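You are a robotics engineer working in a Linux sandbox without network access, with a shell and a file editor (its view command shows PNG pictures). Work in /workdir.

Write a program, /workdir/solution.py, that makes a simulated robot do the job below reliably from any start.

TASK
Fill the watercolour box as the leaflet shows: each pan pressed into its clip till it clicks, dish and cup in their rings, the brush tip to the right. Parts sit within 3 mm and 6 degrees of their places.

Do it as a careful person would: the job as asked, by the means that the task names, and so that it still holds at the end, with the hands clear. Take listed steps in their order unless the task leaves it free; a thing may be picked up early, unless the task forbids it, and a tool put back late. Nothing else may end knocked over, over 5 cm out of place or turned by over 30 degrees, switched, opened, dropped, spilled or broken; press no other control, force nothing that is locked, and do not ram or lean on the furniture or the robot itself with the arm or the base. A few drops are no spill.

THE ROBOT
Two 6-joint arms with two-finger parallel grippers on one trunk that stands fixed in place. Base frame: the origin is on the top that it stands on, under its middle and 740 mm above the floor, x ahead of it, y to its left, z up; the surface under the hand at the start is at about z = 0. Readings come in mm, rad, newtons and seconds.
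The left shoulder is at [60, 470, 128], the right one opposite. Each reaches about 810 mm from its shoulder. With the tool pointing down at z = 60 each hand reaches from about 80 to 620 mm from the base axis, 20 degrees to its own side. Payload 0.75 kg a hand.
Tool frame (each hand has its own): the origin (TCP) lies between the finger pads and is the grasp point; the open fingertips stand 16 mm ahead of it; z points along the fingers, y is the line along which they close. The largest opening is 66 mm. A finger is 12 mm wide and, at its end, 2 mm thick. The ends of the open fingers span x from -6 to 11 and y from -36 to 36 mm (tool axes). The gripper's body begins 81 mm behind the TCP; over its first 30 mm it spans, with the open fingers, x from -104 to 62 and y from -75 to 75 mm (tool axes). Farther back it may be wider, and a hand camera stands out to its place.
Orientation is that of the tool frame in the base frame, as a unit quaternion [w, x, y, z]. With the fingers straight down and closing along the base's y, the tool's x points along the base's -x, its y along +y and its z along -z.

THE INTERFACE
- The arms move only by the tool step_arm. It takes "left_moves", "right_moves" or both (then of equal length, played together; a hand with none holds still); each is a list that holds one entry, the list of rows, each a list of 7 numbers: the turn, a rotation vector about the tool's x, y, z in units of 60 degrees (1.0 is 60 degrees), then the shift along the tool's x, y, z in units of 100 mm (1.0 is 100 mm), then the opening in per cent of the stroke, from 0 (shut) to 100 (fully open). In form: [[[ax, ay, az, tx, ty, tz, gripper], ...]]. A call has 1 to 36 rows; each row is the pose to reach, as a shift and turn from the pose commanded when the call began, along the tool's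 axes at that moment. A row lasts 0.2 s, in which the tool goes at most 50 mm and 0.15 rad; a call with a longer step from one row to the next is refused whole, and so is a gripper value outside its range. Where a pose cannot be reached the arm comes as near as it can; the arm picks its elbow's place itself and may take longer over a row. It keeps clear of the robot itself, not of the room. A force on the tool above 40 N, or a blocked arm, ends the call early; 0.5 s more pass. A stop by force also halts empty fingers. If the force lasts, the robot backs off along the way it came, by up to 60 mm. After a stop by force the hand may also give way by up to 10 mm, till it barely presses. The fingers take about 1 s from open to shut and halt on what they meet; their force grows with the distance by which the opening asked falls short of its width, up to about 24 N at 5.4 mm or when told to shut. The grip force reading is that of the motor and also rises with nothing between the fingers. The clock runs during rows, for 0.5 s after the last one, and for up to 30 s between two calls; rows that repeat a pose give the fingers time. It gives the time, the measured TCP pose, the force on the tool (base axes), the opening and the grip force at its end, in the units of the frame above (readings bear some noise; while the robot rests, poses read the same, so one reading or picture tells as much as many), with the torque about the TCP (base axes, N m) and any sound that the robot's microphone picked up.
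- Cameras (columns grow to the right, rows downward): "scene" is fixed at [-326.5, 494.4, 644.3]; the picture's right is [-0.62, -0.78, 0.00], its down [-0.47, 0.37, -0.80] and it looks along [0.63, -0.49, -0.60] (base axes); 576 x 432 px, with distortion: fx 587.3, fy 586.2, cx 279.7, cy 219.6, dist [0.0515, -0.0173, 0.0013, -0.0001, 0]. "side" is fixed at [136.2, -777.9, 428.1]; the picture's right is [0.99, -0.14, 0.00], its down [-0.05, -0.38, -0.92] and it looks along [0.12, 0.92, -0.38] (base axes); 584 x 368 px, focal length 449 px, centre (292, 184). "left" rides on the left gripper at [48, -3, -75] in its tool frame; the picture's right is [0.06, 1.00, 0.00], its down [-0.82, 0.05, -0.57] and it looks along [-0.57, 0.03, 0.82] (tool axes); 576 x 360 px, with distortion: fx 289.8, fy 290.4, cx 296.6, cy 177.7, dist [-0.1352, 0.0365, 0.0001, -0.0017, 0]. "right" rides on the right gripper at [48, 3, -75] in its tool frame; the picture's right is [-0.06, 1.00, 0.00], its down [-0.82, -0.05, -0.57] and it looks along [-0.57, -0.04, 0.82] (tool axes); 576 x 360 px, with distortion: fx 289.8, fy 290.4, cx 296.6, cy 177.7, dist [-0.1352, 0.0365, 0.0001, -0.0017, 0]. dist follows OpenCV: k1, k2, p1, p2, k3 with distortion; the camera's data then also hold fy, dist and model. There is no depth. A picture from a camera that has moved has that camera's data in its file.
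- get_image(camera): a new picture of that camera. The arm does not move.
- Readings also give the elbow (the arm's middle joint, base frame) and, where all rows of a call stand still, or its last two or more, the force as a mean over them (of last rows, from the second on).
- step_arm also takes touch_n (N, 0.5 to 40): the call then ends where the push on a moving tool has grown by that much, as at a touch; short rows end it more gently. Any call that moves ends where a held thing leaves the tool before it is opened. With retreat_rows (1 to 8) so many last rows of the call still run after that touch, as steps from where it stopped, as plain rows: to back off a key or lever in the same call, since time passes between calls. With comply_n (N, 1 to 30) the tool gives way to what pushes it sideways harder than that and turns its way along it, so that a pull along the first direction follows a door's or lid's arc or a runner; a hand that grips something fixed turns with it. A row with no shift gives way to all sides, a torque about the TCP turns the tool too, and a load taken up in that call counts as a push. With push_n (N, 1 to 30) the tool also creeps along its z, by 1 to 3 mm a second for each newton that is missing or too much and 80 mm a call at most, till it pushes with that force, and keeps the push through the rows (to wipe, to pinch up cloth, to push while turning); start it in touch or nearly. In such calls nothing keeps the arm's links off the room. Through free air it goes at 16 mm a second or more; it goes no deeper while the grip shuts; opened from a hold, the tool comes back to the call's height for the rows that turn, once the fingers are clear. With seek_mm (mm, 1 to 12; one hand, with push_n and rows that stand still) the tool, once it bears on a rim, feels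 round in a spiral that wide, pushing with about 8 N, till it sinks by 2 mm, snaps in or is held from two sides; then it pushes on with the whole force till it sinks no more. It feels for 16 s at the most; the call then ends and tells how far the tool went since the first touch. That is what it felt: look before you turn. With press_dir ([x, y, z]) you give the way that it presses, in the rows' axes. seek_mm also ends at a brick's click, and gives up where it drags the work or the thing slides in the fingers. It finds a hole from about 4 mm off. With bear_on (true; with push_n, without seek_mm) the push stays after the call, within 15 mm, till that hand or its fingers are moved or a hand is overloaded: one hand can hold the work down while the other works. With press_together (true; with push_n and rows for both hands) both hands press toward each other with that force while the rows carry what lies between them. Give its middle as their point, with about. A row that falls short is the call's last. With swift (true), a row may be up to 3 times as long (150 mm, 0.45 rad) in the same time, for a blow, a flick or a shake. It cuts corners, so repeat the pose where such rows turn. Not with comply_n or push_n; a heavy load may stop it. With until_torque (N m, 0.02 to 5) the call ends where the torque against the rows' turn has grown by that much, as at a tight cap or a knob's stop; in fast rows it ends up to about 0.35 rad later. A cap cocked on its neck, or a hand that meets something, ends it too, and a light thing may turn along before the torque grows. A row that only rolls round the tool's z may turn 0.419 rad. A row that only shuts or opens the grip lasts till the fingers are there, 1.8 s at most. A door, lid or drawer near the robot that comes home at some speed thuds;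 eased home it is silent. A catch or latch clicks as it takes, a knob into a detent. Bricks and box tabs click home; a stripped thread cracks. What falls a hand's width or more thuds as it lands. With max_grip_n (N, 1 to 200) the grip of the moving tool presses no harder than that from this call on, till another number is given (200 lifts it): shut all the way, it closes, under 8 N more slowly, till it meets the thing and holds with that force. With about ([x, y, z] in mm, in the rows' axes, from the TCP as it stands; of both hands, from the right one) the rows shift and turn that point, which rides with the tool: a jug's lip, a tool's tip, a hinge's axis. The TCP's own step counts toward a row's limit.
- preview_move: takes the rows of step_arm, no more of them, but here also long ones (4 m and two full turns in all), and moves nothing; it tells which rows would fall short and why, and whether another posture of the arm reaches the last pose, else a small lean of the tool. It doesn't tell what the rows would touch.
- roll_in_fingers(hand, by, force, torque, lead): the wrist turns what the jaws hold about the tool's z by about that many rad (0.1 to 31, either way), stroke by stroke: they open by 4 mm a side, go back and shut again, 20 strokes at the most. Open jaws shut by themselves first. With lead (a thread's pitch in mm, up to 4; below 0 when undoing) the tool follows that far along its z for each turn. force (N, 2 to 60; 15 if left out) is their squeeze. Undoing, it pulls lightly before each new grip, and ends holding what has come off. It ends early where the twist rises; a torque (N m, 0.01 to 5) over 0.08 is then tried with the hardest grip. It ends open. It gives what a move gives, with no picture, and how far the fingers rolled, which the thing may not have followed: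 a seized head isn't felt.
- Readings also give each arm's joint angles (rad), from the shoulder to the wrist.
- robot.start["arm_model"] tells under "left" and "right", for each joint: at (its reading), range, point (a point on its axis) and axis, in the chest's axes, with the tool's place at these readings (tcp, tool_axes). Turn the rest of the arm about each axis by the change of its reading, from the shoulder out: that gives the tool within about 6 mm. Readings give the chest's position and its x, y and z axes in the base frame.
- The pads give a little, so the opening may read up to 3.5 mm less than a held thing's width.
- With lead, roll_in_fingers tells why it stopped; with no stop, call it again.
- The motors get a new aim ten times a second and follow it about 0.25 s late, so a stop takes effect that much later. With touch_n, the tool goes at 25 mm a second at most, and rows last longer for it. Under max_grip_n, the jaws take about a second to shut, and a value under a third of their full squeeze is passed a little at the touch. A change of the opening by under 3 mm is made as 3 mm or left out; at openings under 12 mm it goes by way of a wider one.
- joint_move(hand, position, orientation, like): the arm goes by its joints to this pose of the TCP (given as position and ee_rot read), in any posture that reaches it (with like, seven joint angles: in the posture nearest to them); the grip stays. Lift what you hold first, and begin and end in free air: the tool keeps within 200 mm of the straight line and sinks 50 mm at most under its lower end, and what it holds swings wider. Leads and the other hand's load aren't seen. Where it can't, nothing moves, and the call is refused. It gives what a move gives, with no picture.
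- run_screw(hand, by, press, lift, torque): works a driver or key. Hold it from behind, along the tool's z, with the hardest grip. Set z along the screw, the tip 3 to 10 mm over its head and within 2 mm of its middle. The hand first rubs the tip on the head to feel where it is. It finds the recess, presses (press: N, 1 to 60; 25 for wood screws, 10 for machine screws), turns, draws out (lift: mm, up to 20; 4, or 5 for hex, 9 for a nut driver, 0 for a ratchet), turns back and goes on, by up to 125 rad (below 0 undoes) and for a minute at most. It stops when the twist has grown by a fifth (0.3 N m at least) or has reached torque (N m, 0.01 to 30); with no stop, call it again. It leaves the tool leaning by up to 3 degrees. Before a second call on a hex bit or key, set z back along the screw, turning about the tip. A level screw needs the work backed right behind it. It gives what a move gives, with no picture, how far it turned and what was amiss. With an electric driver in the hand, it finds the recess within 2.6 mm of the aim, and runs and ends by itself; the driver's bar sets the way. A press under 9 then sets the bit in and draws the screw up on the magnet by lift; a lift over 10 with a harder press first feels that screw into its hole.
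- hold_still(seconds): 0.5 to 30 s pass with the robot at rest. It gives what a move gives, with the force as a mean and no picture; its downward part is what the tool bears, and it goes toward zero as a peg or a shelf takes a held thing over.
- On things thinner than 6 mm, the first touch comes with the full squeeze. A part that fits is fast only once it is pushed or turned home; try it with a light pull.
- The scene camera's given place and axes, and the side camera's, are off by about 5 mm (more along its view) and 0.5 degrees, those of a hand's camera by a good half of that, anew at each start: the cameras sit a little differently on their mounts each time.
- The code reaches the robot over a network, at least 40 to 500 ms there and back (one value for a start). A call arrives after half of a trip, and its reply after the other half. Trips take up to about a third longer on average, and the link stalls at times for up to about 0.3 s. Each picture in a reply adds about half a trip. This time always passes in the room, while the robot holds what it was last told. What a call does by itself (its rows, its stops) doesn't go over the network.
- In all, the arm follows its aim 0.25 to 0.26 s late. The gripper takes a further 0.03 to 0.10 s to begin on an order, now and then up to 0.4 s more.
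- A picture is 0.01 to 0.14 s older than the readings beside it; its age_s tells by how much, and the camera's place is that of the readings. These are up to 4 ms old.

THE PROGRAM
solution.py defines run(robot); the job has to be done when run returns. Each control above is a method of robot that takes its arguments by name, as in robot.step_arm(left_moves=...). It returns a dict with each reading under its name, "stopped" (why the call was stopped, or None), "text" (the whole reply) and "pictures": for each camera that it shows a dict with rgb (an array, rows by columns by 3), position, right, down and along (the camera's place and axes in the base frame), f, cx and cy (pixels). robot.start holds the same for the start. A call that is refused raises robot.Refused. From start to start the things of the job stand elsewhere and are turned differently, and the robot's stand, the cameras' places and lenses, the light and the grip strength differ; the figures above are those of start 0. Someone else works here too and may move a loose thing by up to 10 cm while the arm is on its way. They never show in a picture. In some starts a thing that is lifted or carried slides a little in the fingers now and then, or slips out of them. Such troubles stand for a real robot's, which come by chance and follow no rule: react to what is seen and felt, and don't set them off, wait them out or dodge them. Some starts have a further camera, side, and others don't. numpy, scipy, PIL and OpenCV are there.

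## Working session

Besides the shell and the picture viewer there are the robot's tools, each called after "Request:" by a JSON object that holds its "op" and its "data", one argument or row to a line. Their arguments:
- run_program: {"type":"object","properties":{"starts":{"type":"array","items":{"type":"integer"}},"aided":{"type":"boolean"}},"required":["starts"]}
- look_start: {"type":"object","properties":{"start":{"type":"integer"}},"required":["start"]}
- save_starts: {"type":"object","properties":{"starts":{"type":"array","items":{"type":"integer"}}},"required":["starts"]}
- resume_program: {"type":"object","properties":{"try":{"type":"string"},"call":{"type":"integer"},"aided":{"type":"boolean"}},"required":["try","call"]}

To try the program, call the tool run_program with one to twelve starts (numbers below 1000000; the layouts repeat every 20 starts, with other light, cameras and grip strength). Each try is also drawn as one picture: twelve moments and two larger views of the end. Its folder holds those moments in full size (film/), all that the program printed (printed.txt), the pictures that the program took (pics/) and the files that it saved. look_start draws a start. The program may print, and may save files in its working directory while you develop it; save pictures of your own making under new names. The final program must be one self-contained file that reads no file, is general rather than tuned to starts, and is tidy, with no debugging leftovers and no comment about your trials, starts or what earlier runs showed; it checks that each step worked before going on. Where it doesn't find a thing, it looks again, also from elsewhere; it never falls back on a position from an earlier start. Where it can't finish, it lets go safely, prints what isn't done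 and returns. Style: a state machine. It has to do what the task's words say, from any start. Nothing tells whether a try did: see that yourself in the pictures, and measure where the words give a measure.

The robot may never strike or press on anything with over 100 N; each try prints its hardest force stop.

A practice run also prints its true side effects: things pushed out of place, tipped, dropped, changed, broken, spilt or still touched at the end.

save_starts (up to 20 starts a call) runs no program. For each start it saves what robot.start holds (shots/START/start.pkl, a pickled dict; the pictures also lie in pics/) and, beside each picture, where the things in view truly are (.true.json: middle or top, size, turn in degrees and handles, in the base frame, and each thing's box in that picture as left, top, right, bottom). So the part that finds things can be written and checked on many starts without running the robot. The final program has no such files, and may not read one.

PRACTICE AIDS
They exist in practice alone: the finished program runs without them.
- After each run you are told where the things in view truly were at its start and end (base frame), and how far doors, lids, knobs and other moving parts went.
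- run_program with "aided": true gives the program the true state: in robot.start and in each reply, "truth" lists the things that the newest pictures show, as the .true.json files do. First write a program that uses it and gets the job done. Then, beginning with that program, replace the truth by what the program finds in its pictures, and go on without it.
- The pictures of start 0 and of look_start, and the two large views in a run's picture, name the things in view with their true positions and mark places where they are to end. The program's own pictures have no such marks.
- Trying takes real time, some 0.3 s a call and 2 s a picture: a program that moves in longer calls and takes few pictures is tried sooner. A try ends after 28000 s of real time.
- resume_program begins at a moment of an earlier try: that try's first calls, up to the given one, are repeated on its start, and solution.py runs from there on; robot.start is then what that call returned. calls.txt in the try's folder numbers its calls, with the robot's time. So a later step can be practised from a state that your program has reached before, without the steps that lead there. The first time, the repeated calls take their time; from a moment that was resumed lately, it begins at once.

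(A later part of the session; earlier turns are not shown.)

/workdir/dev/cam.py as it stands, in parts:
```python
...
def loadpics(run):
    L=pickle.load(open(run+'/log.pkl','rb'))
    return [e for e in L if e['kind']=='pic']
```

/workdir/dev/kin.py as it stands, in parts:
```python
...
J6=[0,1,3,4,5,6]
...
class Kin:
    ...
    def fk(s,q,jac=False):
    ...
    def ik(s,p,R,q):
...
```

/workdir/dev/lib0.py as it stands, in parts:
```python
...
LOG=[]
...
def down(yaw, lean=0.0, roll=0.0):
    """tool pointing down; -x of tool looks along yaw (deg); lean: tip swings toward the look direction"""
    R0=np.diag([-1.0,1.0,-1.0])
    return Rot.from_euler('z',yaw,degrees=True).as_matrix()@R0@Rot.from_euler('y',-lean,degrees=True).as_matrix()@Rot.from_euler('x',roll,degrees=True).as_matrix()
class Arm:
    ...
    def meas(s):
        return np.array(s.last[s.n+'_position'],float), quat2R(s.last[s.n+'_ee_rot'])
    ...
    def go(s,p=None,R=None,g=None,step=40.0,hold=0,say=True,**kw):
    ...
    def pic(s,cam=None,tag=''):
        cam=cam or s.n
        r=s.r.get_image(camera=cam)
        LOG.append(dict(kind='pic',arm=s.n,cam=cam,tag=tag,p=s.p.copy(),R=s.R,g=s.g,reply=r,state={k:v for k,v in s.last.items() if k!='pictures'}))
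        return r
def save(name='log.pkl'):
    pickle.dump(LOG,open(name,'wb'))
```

```bash
cd /workdir; cat > tmp/t7.py <<'E'
import sys; sys.path[:0]=['dev','tmp']
from kin import *; import pickle
from cam import *
np.set_printoptions(suppress=True,linewidth=200)
O=pickle.load(open('tmp/poses.pkl','rb'))
for run,arm in(('004_start4','left'),('004_start5','left')):
  E=loadpics('runs/'+run)
  print(set(tuple(t['centre'])+(t['yaw'],) for e in E for t in e['reply']['truth'] if 'paint box' in t['name']))
  for o in O:
    if o['run']==run and o['arm']==arm and o['i']<28:
        tip=np.array([0,-12,100.])
        print(o['i'],round(o['fit'],2),o['q'].round(2),'drot',np.degrees(Rot.from_matrix(o['R']@o['R0'].T).as_rotvec()).round(2),'dtip',(o['p']+o['R']@tip-o['p0']-o['R0']@tip).round(2))
E
python3 tmp/t7.py
```

```text
{(195.0, 10.0, 20.0, -90.0)}
0 0.13 [ 1.23  0.18  1.63 -0.02  1.35  0.18] drot [ 2.76 -4.95 -0.98] dtip [ 7.38 -0.15  4.06]
1 0.25 [ 1.2   0.25  1.65  0.05  1.08 -0.4 ] drot [ 3.88 -5.35 -1.19] dtip [ 4.63 -0.78  2.26]
2 0.2 [ 1.25  0.18  1.89  0.05  0.93 -0.35] drot [ 2.09 -4.09 -2.34] dtip [6.84 5.08 1.61]
3 0.36 [ 1.09  0.22  1.86  0.08  0.92 -0.53] drot [ 3.64 -5.14 -2.21] dtip [3.61 3.73 5.17]
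4 0.25 [ 1.12  0.32  1.73  0.13  0.88 -0.52] drot [ 3.99 -4.48 -1.95] dtip [2.71 1.23 1.88]
5 0.29 [ 1.16  0.43  1.58  0.16  0.84 -0.51] drot [ 4.27 -3.82 -1.74] dtip [ 2.07  0.72 -0.05]
6 0.28 [ 1.22  0.18  1.94  0.05  0.87 -0.38] drot [ 2.51 -4.35 -2.35] dtip [4.2  5.43 3.02]
7 0.26 [ 1.25  0.26  1.82  0.09  0.83 -0.38] drot [ 2.   -3.91 -2.62] dtip [4.46 4.81 0.49]
8 0.21 [ 1.27  0.37  1.68  0.12  0.78 -0.38] drot [ 1.89 -3.72 -2.44] dtip [ 2.61  4.79 -0.33]
9 0.21 [ 1.3   0.27  1.76 -0.01  1.12  0.26] drot [ 1.91 -4.17 -2.36] dtip [7.07 4.01 3.7 ]
10 0.14 [ 1.31  0.29  1.73 -0.02  1.14  0.79] drot [ 2.24 -4.31 -2.11] dtip [5.41 2.5  3.54]
11 0.17 [ 1.25  0.31  1.69 -0.02  1.16  1.24] drot [ 2.38 -3.91 -2.11] dtip [3.79 1.67 3.49]
12 0.09 [ 1.18  0.34  1.64 -0.01  1.17  1.7 ] drot [ 2.73 -3.75 -1.93] dtip [ 3.17 -0.1   3.13]
13 0.17 [1.09 0.31 1.57 0.29 1.47 1.03] drot [ 3.22 -2.54 -1.73] dtip [5.04 5.47 4.45]
14 0.13 [1.2  0.25 1.71 0.1  1.34 0.65] drot [ 2.98 -4.81 -1.94] dtip [6.43 4.96 1.66]
15 0.24 [ 1.29  0.09  1.92 -0.01  1.15 -0.78] drot [ 1.26 -6.55 -1.76] dtip [8.01 3.72 1.91]
16 0.11 [ 1.23  0.22  1.74 -0.01  1.2  -1.38] drot [ 2.06 -4.18 -1.98] dtip [12.3  -3.09  3.62]
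17 0.22 [ 1.17  0.26  1.68 -0.01  1.22 -1.97] drot [ 2.11 -4.5  -1.84] dtip [ 8.63 -0.3   2.  ]
18 0.22 [ 1.16  0.    1.92 -0.02  1.24 -0.41] drot [ 3.97 -5.01 -1.28] dtip [7.6  0.59 8.91]
19 0.22 [ 1.1  -0.08  2.16 -0.02  1.08 -0.47] drot [ 3.72 -4.45 -1.94] dtip [7.47 2.93 8.27]
20 0.27 [ 1.35 -0.02  2.1  -0.02  1.08  0.31] drot [ 1.18 -4.06 -2.61] dtip [13.75  2.63 -0.13]
21 0.23 [ 0.97  0.15  1.86 -0.01  1.14 -1.12] drot [ 3.45 -3.29 -2.29] dtip [10.75 -0.86  3.18]
22 0.29 [ 1.11  0.26  1.78  0.09  0.95 -0.51] drot [ 3.48 -4.06 -2.13] dtip [5.27 0.83 1.45]
23 0.22 [ 1.14  0.27  1.79  0.06  0.9  -0.45] drot [ 2.46 -3.67 -2.27] dtip [5.1  4.77 1.17]
24 0.24 [ 1.13  0.29  1.76  0.09  0.92 -0.49] drot [ 3.25 -3.82 -2.16] dtip [5.28 0.56 0.87]
25 0.27 [ 1.12  0.27  1.8   0.17  0.86 -0.57] drot [ 3.31 -3.59 -2.29] dtip [ 3.96  1.51 -0.53]
26 0.28 [ 1.12  0.27  1.77  0.09  0.93 -0.48] drot [ 3.3  -3.76 -2.15] dtip [5.43 0.81 1.05]
27 0.28 [ 1.1   0.27  1.78  0.11  0.92 -0.52] drot [ 3.51 -3.88 -2.17] dtip [4.72 1.04 1.04]
{(295.0, -40.0, 20.0, -90.0)}
0 0.22 [ 1.07  0.48  1.16 -0.01  1.52  0.02] drot [-2.78  6.75  1.  ] dtip [ 2.93 -1.27 -0.37]
1 0.29 [ 1.05  0.55  1.16  0.08  1.27 -0.54] drot [0.12 0.99 2.36] dtip [-10.85  -9.03   3.32]
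2 0.31 [ 1.08  0.44  1.48  0.08  1.08 -0.52] drot [-0.85  2.86  2.01] dtip [-4.   -1.83  3.86]
3 0.28 [ 0.96  0.51  1.4   0.1   1.09 -0.65] drot [-1.51  0.47  2.18] dtip [-8.35 -1.29  3.78]
4 0.28 [ 0.99  0.62  1.22  0.15  1.1  -0.64] drot [-1.21  2.65  1.97] dtip [-4.86 -6.81  1.65]
5 0.31 [ 1.03  0.74  1.02  0.18  1.1  -0.61] drot [-1.59  0.81  1.72] dtip [-6.64  1.    5.28]
6 0.28 [ 1.05  0.44  1.54  0.09  1.02 -0.56] drot [-1.48  2.76  2.41] dtip [-4.12 -1.78  2.1 ]
7 0.23 [ 1.09  0.52  1.39  0.13  1.02 -0.55] drot [-1.82  2.54  2.07] dtip [-5.14 -1.9   0.58]
8 0.21 [ 1.12  0.64  1.2   0.16  1.   -0.52] drot [-1.33  1.84  2.06] dtip [-5.31 -3.83  0.82]
9 0.25 [ 1.13  0.54  1.34 -0.01  1.28  0.08] drot [-2.03  3.3   1.74] dtip [-5.2  -2.85 -1.42]
10 0.21 [ 1.14  0.55  1.3  -0.01  1.31  0.62] drot [-1.76  3.64  1.94] dtip [-3.43 -4.21 -0.39]
11 0.23 [ 1.09  0.59  1.22 -0.01  1.34  1.09] drot [-1.68  4.08  2.08] dtip [-1.41 -4.36  0.9 ]
12 0.18 [ 1.04  0.64  1.13 -0.01  1.38  1.56] drot [-1.28  3.61  2.1 ] dtip [ 0.93 -3.45 -1.02]
13 0.25 [0.96 0.64 0.98 0.27 1.72 0.98] drot [-2.27  3.05  1.13] dtip [-1.07 -5.08  2.24]
14 0.17 [1.04 0.54 1.25 0.09 1.52 0.52] drot [-1.97  4.04  1.76] dtip [-2.78 -5.09  1.07]
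15 0.28 [ 1.1   0.34  1.56 -0.01  1.26 -0.98] drot [-2.18  1.78  2.38] dtip [-10.46  -0.18  -3.02]
16 0.36 [ 1.08  0.5   1.28 -0.01  1.36 -1.54] drot [-0.46  0.45  1.89] dtip [-12.09  -3.17   2.58]
17 0.23 [ 1.02  0.56  1.18 -0.    1.4  -2.12] drot [0.57 0.04 1.38] dtip [-7.77 -0.91  7.18]
18 0.3 [ 1.    0.29  1.53 -0.    1.34 -0.58] drot [-0.78  2.28  2.48] dtip [-11.61  -8.62   3.11]
19 0.32 [ 0.93  0.2   1.8  -0.01  1.15 -0.63] drot [-1.32  2.18  3.08] dtip [-10.92  -7.32   2.26]
20 0.19 [ 1.14  0.21  1.78 -0.01  1.16  0.09] drot [-1.64  3.19  2.37] dtip [-6.29 -4.39 -0.98]
21 0.31 [ 0.86  0.47  1.37 -0.01  1.31 -1.23] drot [-0.72  2.5   1.76] dtip [-6.42 -3.06  6.61]
22 0.3 [ 0.97  0.56  1.27  0.14  1.14 -0.64] drot [-0.65  1.29  2.3 ] dtip [-7.55 -6.62  4.13]
23 0.23 [ 0.98  0.56  1.28  0.13  1.11 -0.62] drot [-0.9   2.    2.23] dtip [-6.12 -6.56  2.9 ]
24 0.33 [ 0.98  0.57  1.28  0.12  1.12 -0.63] drot [-0.71  1.24  2.3 ] dtip [-7.32 -6.05  3.7 ]
25 0.26 [ 1.    0.54  1.36  0.07  1.07 -0.6 ] drot [-1.25  2.48  2.31] dtip [-5.21 -6.45  0.81]
26 0.22 [ 0.99  0.54  1.34  0.12  1.1  -0.63] drot [-1.26  2.44  2.18] dtip [-5.32 -6.75  1.46]
27 0.27 [ 0.99  0.54  1.36  0.12  1.06 -0.59] drot [-1.38  2.72  2.35] dtip [-4.64 -6.95  0.98]
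```

```bash
cd /workdir; cat > dev/e3.py <<'E'
def R2quat(R):
    x,y,z,w=Rot.from_matrix(R).as_quat(); return [float(w),float(x),float(y),float(z)]
def run(robot):
    L=Arm(robot,'left'); R=Arm(robot,'right')
    LOG.append(dict(kind='start',reply=robot.start))
    F=open('dbg.txt','w')
    def short(r): return ' | '.join(l for l in r['text'].split('\n') if not l.startswith(('right','chest','left_elbow')))
    K=Kin(robot.start,'left'); rng=np.random.default_rng(1)
    def sync(p,Rr):
        q=L.last['left_joint angles']
        L.last=robot.joint_move(hand='left',position=[float(x) for x in p],orientation=R2quat(Rr),like=q); L.p=np.array(p,float); L.R=Rr
        LOG.append(dict(kind='move',arm='left',p=L.p,R=L.R,g=L.g,kw={'sync':1},reply={k:v for k,v in L.last.items() if k!='pictures'}))
        print('sync',p,short(L.last),file=F)
    try:
        R.go([250,-420,230],down(0),say=False)
        sync([361,209,220],down(0))
        L.go([330,0,120],down(-90,10),say=False)
        L.go([330,0,80],down(-90,10),say=False)
        q0=K.ik(L.p,L.R,np.array(L.last['left_joint angles'])[J6])
        D=np.array([6,12,10,3,3,6])*1e-3
        for k in range(90):
            qc=q0+rng.normal(0,1.5,6)*D*np.array([1,1,1,2,2,1])
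            if k%10<8: p,Rr=K.fk(qc)
            else: p,Rr=L.p,L.R
            L.go(p,Rr,hold=(k//10)%3,say=False); LOG[-1]['hold']=(k//10)%3
            if k%10>=7:
                L.last=robot.hold_still(seconds=.5 if k%10<9 else 3); LOG.append(dict(kind='move',arm='left',p=L.p,R=L.R,g=L.g,kw={'still':1},reply={k:v for k,v in L.last.items() if k!='pictures'}))
        L.go([400,80,100],down(-90,0),g=0,say=False,hold=3)
        print('prev',robot.preview_move(left_moves=[[[0,0,0,0,0,0.1,0]]]),file=F)
        print('prev',robot.preview_move(left_moves=[[[0,0,0,-3,0,0,0]]]),file=F)
        print('prev',robot.preview_move(left_moves=[[[0,0,0,0,-3.5,0,0]]]),file=F)
        L.go([400,80,50],say=False); print('at50',short(L.last),file=F)
        for z in (40,30,25,20,15,10,5,0,-5,-10,-15,-20,-10,0,10,20,30,50):
            L.go([400,80,z],say=False,hold=2); print('z',z,short(L.last),file=F)
        L.go([400,80,0],step=5,say=False,touch_n=5); print('touch',short(L.last),file=F)
        L.go(say=False); print('zero',short(L.last),file=F)
        L.go(L.p+[0,0,30],say=False); print('up30',short(L.last),file=F)
        L.go(L.p-[0,0,25],say=False); print('down25',short(L.last),file=F)
        L.go(say=False,hold=15,push_n=20); print('push',short(L.last),file=F)
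        L.go(say=False); print('zero',short(L.last),file=F)
        L.go(L.p+[0,0,30],say=False); print('up30',short(L.last),file=F)
        L.go(L.p+[0,0,30],say=False); print('up30',short(L.last),file=F)
        p,Rr=L.meas(); sync(p,Rr); sync(p,Rr)
        L.go([305,161,70],down(-176),g=100,say=False,hold=3); L.pic()
        L.go([305,161,50],down(-176),g=100,say=False); L.pic()
        L.go([305,161,50],down(-176,25),g=100,say=False); L.pic()
        L.go([305,161,50],down(-86,25),g=100,say=False); L.pic()
        L.pic('scene'); L.pic('side')
    finally:
        save()
E
cat dev/lib0.py dev/kin.py dev/e3.py > solution.py
```

```text
(no output)
```

Request:
{"op": "run_program", "data": {
  "starts": [11]
}}

```text
start 11: the program ran to its end; ended at 200 s after 164 calls; force stops 1, the hardest at 43 N; side effects: none; picture: runs/005_start11/film.png
truly, at the start (base frame, mm): porcelain mixing dish middle [360.0, -237.0, 20.0], turned -128.0 degrees; copper water cup middle [411.0, -342.0, 29.0], turned -164.0 degrees; pocket brush middle [226.0, -296.0, 23.0], turned -90.0 degrees; paint pan middle [305.0, 161.0, 18.0], turned -86.0 degrees; paint pan middle [238.0, 228.0, 18.0], turned 79.0 degrees; paint pan middle [408.0, 2.0, 18.0], turned 34.0 degrees; paint pan middle [210.0, 114.0, 18.0], turned -132.0 degrees; paint pan middle [336.0, 256.0, 18.0], turned 42.0 degrees; paint pan middle [455.0, 143.0, 18.0], turned 27.0 degrees; paint pan middle [235.0, 265.0, 18.0], turned -95.0 degrees; paint pan middle [305.0, 213.0, 18.0], turned -93.0 degrees; paint pan middle [235.0, 161.0, 18.0], turned -92.0 degrees; paint pan middle [321.0, 96.0, 18.0], turned 116.0 degrees; enamel paint box middle [295.0, -40.0, 20.0], turned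 -90.0 degrees; watercolour ware board middle [320.0, -40.0, 12.0], turned -90.0 degrees; watercolour box leaflet middle [590.0, -38.0, 133.0], turned -88.0 degrees
truly, at the end (base frame, mm): porcelain mixing dish middle [360.0, -237.0, 20.0], turned -128.0 degrees; copper water cup middle [411.0, -342.0, 29.0], turned -164.0 degrees; pocket brush middle [226.0, -297.0, 23.0], turned -90.0 degrees; paint pan middle [305.0, 161.0, 18.0], turned -86.0 degrees; paint pan middle [238.0, 228.0, 18.0], turned 79.0 degrees; paint pan middle [408.0, 2.0, 18.0], turned 34.0 degrees; paint pan middle [210.0, 114.0, 18.0], turned -132.0 degrees; paint pan middle [336.0, 256.0, 18.0], turned 42.0 degrees; paint pan middle [455.0, 143.0, 18.0], turned 27.0 degrees; paint pan middle [235.0, 265.0, 18.0], turned -95.0 degrees; paint pan middle [305.0, 213.0, 18.0], turned -93.0 degrees; paint pan middle [235.0, 161.0, 18.0], turned -92.0 degrees; paint pan middle [321.0, 96.0, 18.0], turned 116.0 degrees; enamel paint box middle [295.0, -40.0, 20.0], turned -90.0 degrees; watercolour ware board middle [320.0, -40.0, 12.0], turned -90.0 degrees; watercolour box leaflet middle [590.0, -38.0, 133.0], turned -88.0 degrees
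```

```bash
cd /workdir; cat runs/005_start11/dbg.txt | sed 's/left_//g; s/gripper_width: 0.0 | grip_force: [0-9.]* | //' | cut -c1-520
```

```text
sync [361, 209, 220] clock: 3.3 | position: [361.5, 208.5, 212.3] | ee_rot: [-0.008, 0.003, 1.0, 0.007] | force: [3.4, -4.0, 1.8] | ft_torque: [0.09, 0.0, 0.0] | gripper_width: 66.0 | grip_force: 0.0 | joint angles: [0.714, 0.15, 0.0, 1.435, 0.0, 1.58, 0.709]
prev {'stopped': None, 'text': 'every row is in reach', 'every row is in reach': '', 'pictures': {}}
prev {'stopped': None, 'text': 'left hand would fall short: row 1 (row 1: the arm is stretched; short by 218.0 mm and 0.0 rad; no clear posture reaches the last pose from here)', 'left hand would fall short': 'row 1 (row 1: the arm is stretched; short by 218.0 mm and 0.0 rad; no clear posture reaches the last pose from here)', 'pictures': {}}
prev {'stopped': None, 'text': 'every row is in reach', 'every row is in reach': '', 'pictures': {}}
at50 clock: 155.4 | position: [398.4, 82.1, 46.3] | ee_rot: [-0.005, 0.707, 0.707, -0.001] | force: [1.1, -2.0, 1.2] | ft_torque: [0.01, 0.05, 0.08] | joint angles: [0.852, 0.651, 0.0, 1.206, 0.003, 1.295, -0.719] | left joints allow a turn about the tool's z of: [2.269, -3.665]
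z 40 clock: 156.7 | position: [398.7, 82.2, 35.2] | ee_rot: [-0.005, 0.707, 0.707, -0.001] | force: [0.9, -0.7, 2.7] | mean force: [0.75, -1.26, 2.06] | ft_torque: [0.02, 0.07, 0.04] | joint angles: [0.852, 0.663, 0.0, 1.222, 0.003, 1.267, -0.721] | left joints allow a turn about the tool's z of: [2.269, -3.665]
z 30 clock: 157.9 | position: [398.9, 81.9, 27.4] | ee_rot: [-0.005, 0.707, 0.708, -0.001] | force: [-0.7, -1.3, 7.3] | mean force: [-0.12, -0.29, 6.36] | ft_torque: [0.15, 0.12, 0.05] | joint angles: [0.852, 0.674, 0.0, 1.23, 0.003, 1.248, -0.721] | left joints allow a turn about the tool's z of: [2.269, -3.665]
z 25 clock: 159.1 | position: [399.2, 81.6, 27.3] | ee_rot: [-0.004, 0.707, 0.708, -0.001] | force: [-0.9, 1.3, 11.6] | mean force: [-1.43, 1.07, 13.15] | ft_torque: [0.24, 0.18, 0.04] | joint angles: [0.852, 0.674, 0.0, 1.23, 0.003, 1.244, -0.721] | left joints allow a turn about the tool's z of: [2.269, -3.665]
z 20 clock: 160.3 | position: [400.4, 80.5, 27.4] | ee_rot: [0.001, 0.707, 0.708, -0.002] | force: [-2.2, 2.2, 16.2] | mean force: [-2.03, 1.78, 16.71] | ft_torque: [0.27, 0.18, 0.05] | joint angles: [0.852, 0.674, 0.0, 1.23, 0.003, 1.237, -0.721] | left joints allow a turn about the tool's z of: [2.269, -3.665]
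z 15 clock: 161.6 | position: [401.6, 79.0, 27.2] | ee_rot: [0.005, 0.706, 0.708, -0.002] | force: [-2.3, 2.6, 19.4] | mean force: [-2.8, 2.56, 20.21] | ft_torque: [0.37, 0.2, 0.09] | joint angles: [0.852, 0.674, 0.0, 1.23, 0.003, 1.227, -0.721] | left joints allow a turn about the tool's z of: [2.269, -3.665]
z 10 clock: 162.8 | position: [402.3, 77.8, 27.7] | ee_rot: [0.009, 0.706, 0.708, -0.003] | force: [-3.5, 2.0, 24.8] | mean force: [-3.4, 3.28, 24.82] | ft_torque: [0.44, 0.23, 0.06] | joint angles: [0.852, 0.674, 0.0, 1.232, 0.003, 1.22, -0.721] | left joints allow a turn about the tool's z of: [2.269, -3.665]
z 5 clock: 164.0 | position: [402.6, 77.4, 27.7] | ee_rot: [0.012, 0.707, 0.707, -0.002] | force: [-4.1, 4.2, 30.7] | mean force: [-3.7, 4.02, 28.99] | ft_torque: [0.5, 0.29, 0.07] | joint angles: [0.852, 0.67, 0.0, 1.237, 0.003, 1.211, -0.721] | left joints allow a turn about the tool's z of: [2.269, -3.665]
z 0 clock: 165.2 | position: [403.6, 76.5, 27.6] | ee_rot: [0.016, 0.707, 0.707, -0.003] | force: [-5.6, 5.0, 32.4] | mean force: [-4.88, 5.36, 33.12] | ft_torque: [0.53, 0.34, 0.04] | joint angles: [0.852, 0.67, 0.0, 1.237, 0.003, 1.203, -0.721] | left joints allow a turn about the tool's z of: [2.269, -3.665]
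z -5 clock: 166.3 | position: [402.0, 75.3, 27.9] | ee_rot: [0.016, 0.708, 0.706, -0.003] | force: [-0.5, 1.4, 0.9] | mean force: [-6.86, 6.39, 38.93] | ft_torque: [-0.01, 0.07, -0.02] | joint angles: [0.855, 0.668, 0.0, 1.237, 0.003, 1.203, -0.719] | left joints allow a turn about the tool's z of: [2.269, -3.665] | stops so far: 1, the hardest at 43 N | stopped in row 3 (left hand): the force on the tool passed its limit at 43 N (the readings are from after the stop); the commanded pose is now the measured one
z -10 clock: 167.5 | position: [403.7, 73.8, 27.9] | ee_rot: [0.022, 0.708, 0.706, -0.003] | force: [-0.4, -1.0, 2.4] | mean force: [-0.45, 0.78, 1.65] | ft_torque: [0.09, 0.06, 0.02] | joint angles: [0.855, 0.67, 0.0, 1.237, 0.002, 1.192, -0.719] | left joints allow a turn about the tool's z of: [2.269, -3.665] | stops so far: 1, the hardest at 43 N
z -15 clock: 168.7 | position: [404.3, 73.0, 27.7] | ee_rot: [0.023, 0.708, 0.706, -0.002] | force: [-2.1, 2.9, 7.9] | mean force: [-2.58, 2.85, 7.37] | ft_torque: [0.17, 0.07, 0.0] | joint angles: [0.855, 0.67, 0.0, 1.237, 0.002, 1.189, -0.719] | left joints allow a turn about the tool's z of: [2.269, -3.665] | stops so far: 1, the hardest at 43 N
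z -20 clock: 169.9 | position: [405.3, 72.3, 27.9] | ee_rot: [0.027, 0.708, 0.706, -0.003] | force: [-2.7, 2.7, 12.4] | mean force: [-3.38, 3.61, 13.4] | ft_torque: [0.24, 0.14, -0.02] | joint angles: [0.855, 0.67, 0.0, 1.237, 0.002, 1.182, -0.719] | left joints allow a turn about the tool's z of: [2.269, -3.665] | stops so far: 1, the hardest at 43 N
z -10 clock: 171.2 | position: [404.4, 73.0, 27.8] | ee_rot: [0.023, 0.708, 0.706, -0.002] | force: [-2.0, 1.8, 4.0] | mean force: [-0.94, 0.06, 3.65] | ft_torque: [-0.06, -0.06, -0.06] | joint angles: [0.855, 0.67, 0.0, 1.237, 0.002, 1.187, -0.719] | left joints allow a turn about the tool's z of: [2.269, -3.665] | stops so far: 1, the hardest at 43 N
z 0 clock: 172.4 | position: [401.2, 76.7, 27.7] | ee_rot: [0.012, 0.708, 0.706, -0.002] | force: [-2.1, 2.0, -1.0] | mean force: [-1.29, 1.56, -1.19] | ft_torque: [-0.03, -0.02, -0.05] | joint angles: [0.855, 0.67, 0.0, 1.237, 0.002, 1.213, -0.719] | left joints allow a turn about the tool's z of: [2.269, -3.665] | stops so far: 1, the hardest at 43 N
z 10 clock: 173.6 | position: [399.9, 78.4, 31.0] | ee_rot: [0.004, 0.708, 0.707, -0.001] | force: [-1.2, 1.0, -3.0] | mean force: [-0.5, 0.94, -3.09] | ft_torque: [-0.07, -0.05, 0.0] | joint angles: [0.855, 0.668, 0.0, 1.227, 0.002, 1.239, -0.719] | left joints allow a turn about the tool's z of: [2.269, -3.665] | stops so far: 1, the hardest at 43 N
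z 20 clock: 174.8 | position: [399.9, 78.6, 40.5] | ee_rot: [0.004, 0.708, 0.707, -0.001] | force: [-0.5, 1.4, -3.6] | mean force: [-0.53, 0.18, -2.93] | ft_torque: [-0.09, -0.05, 0.01] | joint angles: [0.855, 0.656, 0.0, 1.215, 0.002, 1.262, -0.719] | left joints allow a turn about the tool's z of: [2.269, -3.665] | stops so far: 1, the hardest at 43 N
z 30 clock: 176.1 | position: [399.5, 79.1, 50.2] | ee_rot: [0.004, 0.708, 0.707, -0.001] | force: [-0.3, 0.8, -3.2] | mean force: [-0.31, 0.53, -3.0] | ft_torque: [-0.06, -0.05, -0.02] | joint angles: [0.855, 0.642, 0.0, 1.206, 0.002, 1.285, -0.719] | left joints allow a turn about the tool's z of: [2.269, -3.665] | stops so far: 1, the hardest at 43 N
z 50 clock: 177.3 | position: [399.2, 79.4, 70.2] | ee_rot: [0.004, 0.708, 0.707, -0.001] | force: [-0.4, 0.9, -1.8] | mean force: [-0.39, 0.08, -2.98] | ft_torque: [-0.11, -0.04, -0.03] | joint angles: [0.855, 0.623, 0.0, 1.175, 0.002, 1.337, -0.719] | left joints allow a turn about the tool's z of: [2.269, -3.665] | stops so far: 1, the hardest at 43 N
touch clock: 179.9 | position: [404.9, 72.9, 39.5] | ee_rot: [0.025, 0.707, 0.706, -0.002] | force: [0.9, -1.9, 2.5] | ft_torque: [0.05, 0.08, 0.0] | joint angles: [0.855, 0.656, 0.0, 1.222, 0.002, 1.216, -0.719] | left joints allow a turn about the tool's z of: [2.269, -3.665] | stops so far: 1, the hardest at 43 N
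zero clock: 180.7 | position: [404.9, 73.0, 39.2] | ee_rot: [0.025, 0.707, 0.706, -0.002] | force: [1.7, -1.6, 1.7] | mean force: [0.69, -1.37, 2.03] | ft_torque: [0.07, 0.05, 0.0] | joint angles: [0.855, 0.656, 0.0, 1.222, 0.002, 1.216, -0.719] | left joints allow a turn about the tool's z of: [2.269, -3.665] | stops so far: 1, the hardest at 43 N
up30 clock: 181.6 | position: [399.5, 79.4, 49.0] | ee_rot: [0.005, 0.708, 0.706, -0.001] | force: [-0.4, 0.2, -3.0] | ft_torque: [-0.05, -0.03, -0.06] | joint angles: [0.855, 0.644, 0.0, 1.21, 0.002, 1.281, -0.719] | left joints allow a turn about the tool's z of: [2.269, -3.665] | stops so far: 1, the hardest at 43 N
down25 clock: 182.4 | position: [404.8, 73.5, 43.6] | ee_rot: [0.023, 0.707, 0.707, -0.002] | force: [1.1, -1.4, 1.3] | ft_torque: [0.04, 0.07, 0.02] | joint angles: [0.855, 0.651, 0.0, 1.218, 0.002, 1.227, -0.719] | left joints allow a turn about the tool's z of: [2.269, -3.665] | stops so far: 1, the hardest at 43 N
push clock: 186.2 | position: [408.9, 69.3, 27.9] | ee_rot: [0.038, 0.707, 0.706, -0.003] | force: [-4.5, 5.7, 21.6] | mean force: [-2.35, 2.19, 16.25] | ft_torque: [0.32, 0.19, 0.03] | gripper_width: 0.7 | grip_force: 2.0 | joint angles: [0.853, 0.67, 0.0, 1.236, 0.002, 1.161, -0.719] | left joints allow a turn about the tool's z of: [2.269, -3.665] | stops so far: 1, the hardest at 43 N
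zero clock: 187.0 | position: [408.9, 69.3, 27.9] | ee_rot: [0.038, 0.707, 0.706, -0.003] | force: [-5.3, 5.2, 21.7] | mean force: [-5.86, 5.65, 21.94] | ft_torque: [0.34, 0.22, 0.04] | gripper_width: 0.7 | grip_force: 1.9 | joint angles: [0.853, 0.67, 0.0, 1.236, 0.002, 1.161, -0.719] | left joints allow a turn about the tool's z of: [2.269, -3.665] | stops so far: 1, the hardest at 43 N
up30 clock: 187.8 | position: [402.6, 75.8, 27.6] | ee_rot: [0.015, 0.707, 0.707, -0.002] | force: [-0.2, -0.4, 0.2] | ft_torque: [-0.04, 0.04, 0.01] | joint angles: [0.853, 0.67, 0.0, 1.236, 0.002, 1.206, -0.719] | left joints allow a turn about the tool's z of: [2.269, -3.665] | stops so far: 1, the hardest at 43 N
up30 clock: 188.7 | position: [399.9, 79.5, 49.8] | ee_rot: [0.005, 0.707, 0.707, -0.001] | force: [-0.5, 0.1, -2.5] | ft_torque: [-0.06, -0.02, 0.03] | joint angles: [0.853, 0.644, 0.0, 1.206, 0.002, 1.283, -0.719] | left joints allow a turn about the tool's z of: [2.269, -3.665] | stops so far: 1, the hardest at 43 N
sync [399.9  79.5  49.8] clock: 189.5 | position: [399.0, 80.3, 45.2] | ee_rot: [0.0, 0.707, 0.707, -0.002] | force: [1.2, -0.4, 2.2] | ft_torque: [0.03, 0.06, -0.01] | joint angles: [0.853, 0.649, 0.0, 1.213, 0.003, 1.278, -0.719] | stops so far: 1, the hardest at 43 N
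sync [399.9  79.5  49.8] clock: 190.3 | position: [399.1, 80.5, 44.7] | ee_rot: [0.0, 0.707, 0.707, -0.002] | force: [0.7, -0.4, 1.9] | ft_torque: [0.05, 0.03, 0.01] | joint angles: [0.853, 0.649, 0.0, 1.213, 0.003, 1.278, -0.719] | stops so far: 1, the hardest at 43 N
```

```bash
cd /workdir; ls; ls dev tmp runs; cat dev/lib0.py dev/kin.py dev/cam.py
```

```text
dev
pics
runs
shots
solution.py
start0
tmp
dev:
boxfit.py
cam.py
e1.py
e2.py
e3.py
kin.py
lib0.py

runs:
002_start11
003_start11
004_start0
004_start12
004_start4
004_start5
005_start11

tmp:
V.pkl
V2.pkl
a.png
b.png
crop.py
mont.py
plot.py
poses.pkl
r1.png
r2.png
r3.png
r5.png
r6.png
t1.py
t2.py
t3.py
t4.py
t5.py
t6.py
t7.py
t8.py
import numpy as np, cv2, pickle, time, os
from scipy.spatial.transform import Rotation as Rot
LOG=[]
def quat2R(q): return Rot.from_quat([q[1],q[2],q[3],q[0]]).as_matrix()
def down(yaw, lean=0.0, roll=0.0):
    """tool pointing down; -x of tool looks along yaw (deg); lean: tip swings toward the look direction"""
    R0=np.diag([-1.0,1.0,-1.0])
    return Rot.from_euler('z',yaw,degrees=True).as_matrix()@R0@Rot.from_euler('y',-lean,degrees=True).as_matrix()@Rot.from_euler('x',roll,degrees=True).as_matrix()
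class Arm:
    def __init__(s,robot,name):
        s.r=robot; s.n=name; s.last=robot.start
        s.p=np.array(robot.start[name+'_position'],float); s.R=quat2R(robot.start[name+'_ee_rot']); s.g=100.0
    def meas(s):
        return np.array(s.last[s.n+'_position'],float), quat2R(s.last[s.n+'_ee_rot'])
    def rows(s,p,R,g,step=40.0,hold=0):
        d=s.R.T@(np.asarray(p,float)-s.p); w=Rot.from_matrix(s.R.T@R).as_rotvec()
        n=max(1,int(np.ceil(max(np.linalg.norm(d)/step,np.linalg.norm(w)/0.13))))
        out=[[*(w*k/n/(np.pi/3)),*(d*k/n/100),g] for k in range(1,n+1)]
        return [[float(x) for x in r] for r in out+[out[-1]]*hold]
    def go(s,p=None,R=None,g=None,step=40.0,hold=0,say=True,**kw):
        p=s.p if p is None else np.asarray(p,float); R=s.R if R is None else R; g=s.g if g is None else g
        rows=s.rows(p,R,g,step,hold)
        t=time.time()
        s.last=s.r.step_arm(**{s.n+'_moves':[rows]},**kw)
        s.p,s.R,s.g=p.copy(),R,g
        mp,mR=s.meas()
        LOG.append(dict(kind='move',arm=s.n,p=p,R=R,g=g,kw=kw,reply={k:v for k,v in s.last.items() if k!='pictures'},pics=list(s.last['pictures'])))
        if say: print(s.n,'cmd',p.round(1),'err',(mp-p).round(1),np.degrees(Rot.from_matrix(mR@R.T).as_rotvec()).round(2),'F',s.last[s.n+'_force'],'w',s.last[s.n+'_gripper_width'],'t',s.last['clock'],'stop',s.last['stopped'],list(s.last['pictures']),round(time.time()-t,2))
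        return s.last
    def pic(s,cam=None,tag=''):
        cam=cam or s.n
        r=s.r.get_image(camera=cam)
        LOG.append(dict(kind='pic',arm=s.n,cam=cam,tag=tag,p=s.p.copy(),R=s.R,g=s.g,reply=r,state={k:v for k,v in s.last.items() if k!='pictures'}))
        return r
def save(name='log.pkl'):
    pickle.dump(LOG,open(name,'wb'))
import numpy as np
from scipy.spatial.transform import Rotation as Rot
J6=[0,1,3,4,5,6]
def rotv(w):
    return Rot.from_rotvec(w).as_matrix()
class Kin:
    def __init__(s,start,name):
        m=start['arm_model'][name]
        s.at=np.array(m['at'])[J6]; s.range=np.array(m['range'])[J6]
        C=np.array(start['chest axes'],float).T; c=np.array(start['chest position'],float)
        C=np.eye(3); c=np.array([0,0,128.])
        s.point=np.array(m['point'])[J6]@C.T+c; a=np.array(m['axis'])[J6]@C.T; s.axis=a/np.linalg.norm(a,axis=1)[:,None]
        s.tcp=C@np.array(m['tcp'])+c
        u,_,vt=np.linalg.svd(C@np.array(m['tool_axes']).T); s.R=u@vt
    def fk(s,q,jac=False):
        R=np.eye(3); t=np.zeros(3); P=[];A=[]
        for i in range(6):
            P.append(R@s.point[i]+t); A.append(R@s.axis[i])
            Ri=rotv(s.axis[i]*(q[i]-s.at[i]))
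            t=t+R@(s.point[i]-Ri@s.point[i]); R=R@Ri
        p=R@s.tcp+t; Rt=R@s.R
        if not jac: return p,Rt
        A=np.array(A);P=np.array(P)
        return p,Rt,np.r_[np.cross(A,p-P).T,A.T],P
    def ik(s,p,R,q):
        q=np.array(q,float)
        for _ in range(30):
            pp,RR,J,_=s.fk(q,True)
            e=np.r_[p-pp,200*Rot.from_matrix(R@RR.T).as_rotvec()]
            if abs(e).max()<1e-3: break
            J=J*np.array([1,1,1,200,200,200])[:,None]
            d=np.linalg.solve(J.T@J+1.0*np.eye(6),J.T@e); q+=d/max(1,abs(d).max()/.3)
        return q
def quat2R(q): return Rot.from_quat([q[1],q[2],q[3],q[0]]).as_matrix()
import numpy as np, cv2, pickle
from scipy.spatial.transform import Rotation as Rot
class Cam:
    def __init__(s,pic):
        s.rgb=pic['rgb']; s.h,s.w=s.rgb.shape[:2]
        s.K=np.array([[pic['f'],0,pic['cx']],[0,pic.get('fy',pic['f']),pic['cy']],[0,0,1.0]])
        s.dist=np.array(pic.get('dist',np.zeros(5)),float)
        R=np.array([pic['right'],pic['down'],pic['along']],float).T
        u,_,vt=np.linalg.svd(R); s.R=u@vt; s.p=np.array(pic['position'],float)
    def pix(s,C):
        z=np.maximum(C[...,2],1e-3); x=C[...,0]/z; y=C[...,1]/z; r2=x*x+y*y
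        k1,k2,p1,p2,k3=s.dist; d=1+r2*(k1+r2*(k2+r2*k3))
        return np.stack([s.K[0,0]*(x*d+2*p1*x*y+p2*(r2+2*x*x))+s.K[0,2], s.K[1,1]*(y*d+p1*(r2+2*y*y)+2*p2*x*y)+s.K[1,2]],-1)
    def project(s,P,R=None,p=None):
        R=s.R if R is None else R; p=s.p if p is None else p
        return s.pix((np.asarray(P,float)-p)@R)
    def rays(s,uv):
        n=cv2.undistortPointsIter(np.asarray(uv,float).reshape(-1,1,2),s.K,s.dist,None,None,(3,40,1e-9)).reshape(-1,2)
        return np.c_[n,np.ones(len(n))]@s.R.T
    def onplane(s,uv,z):
        d=s.rays(uv); return s.p+d*((z-s.p[2])/d[:,2])[:,None]
def loadpics(run):
    L=pickle.load(open(run+'/log.pkl','rb'))
    return [e for e in L if e['kind']=='pic']
```

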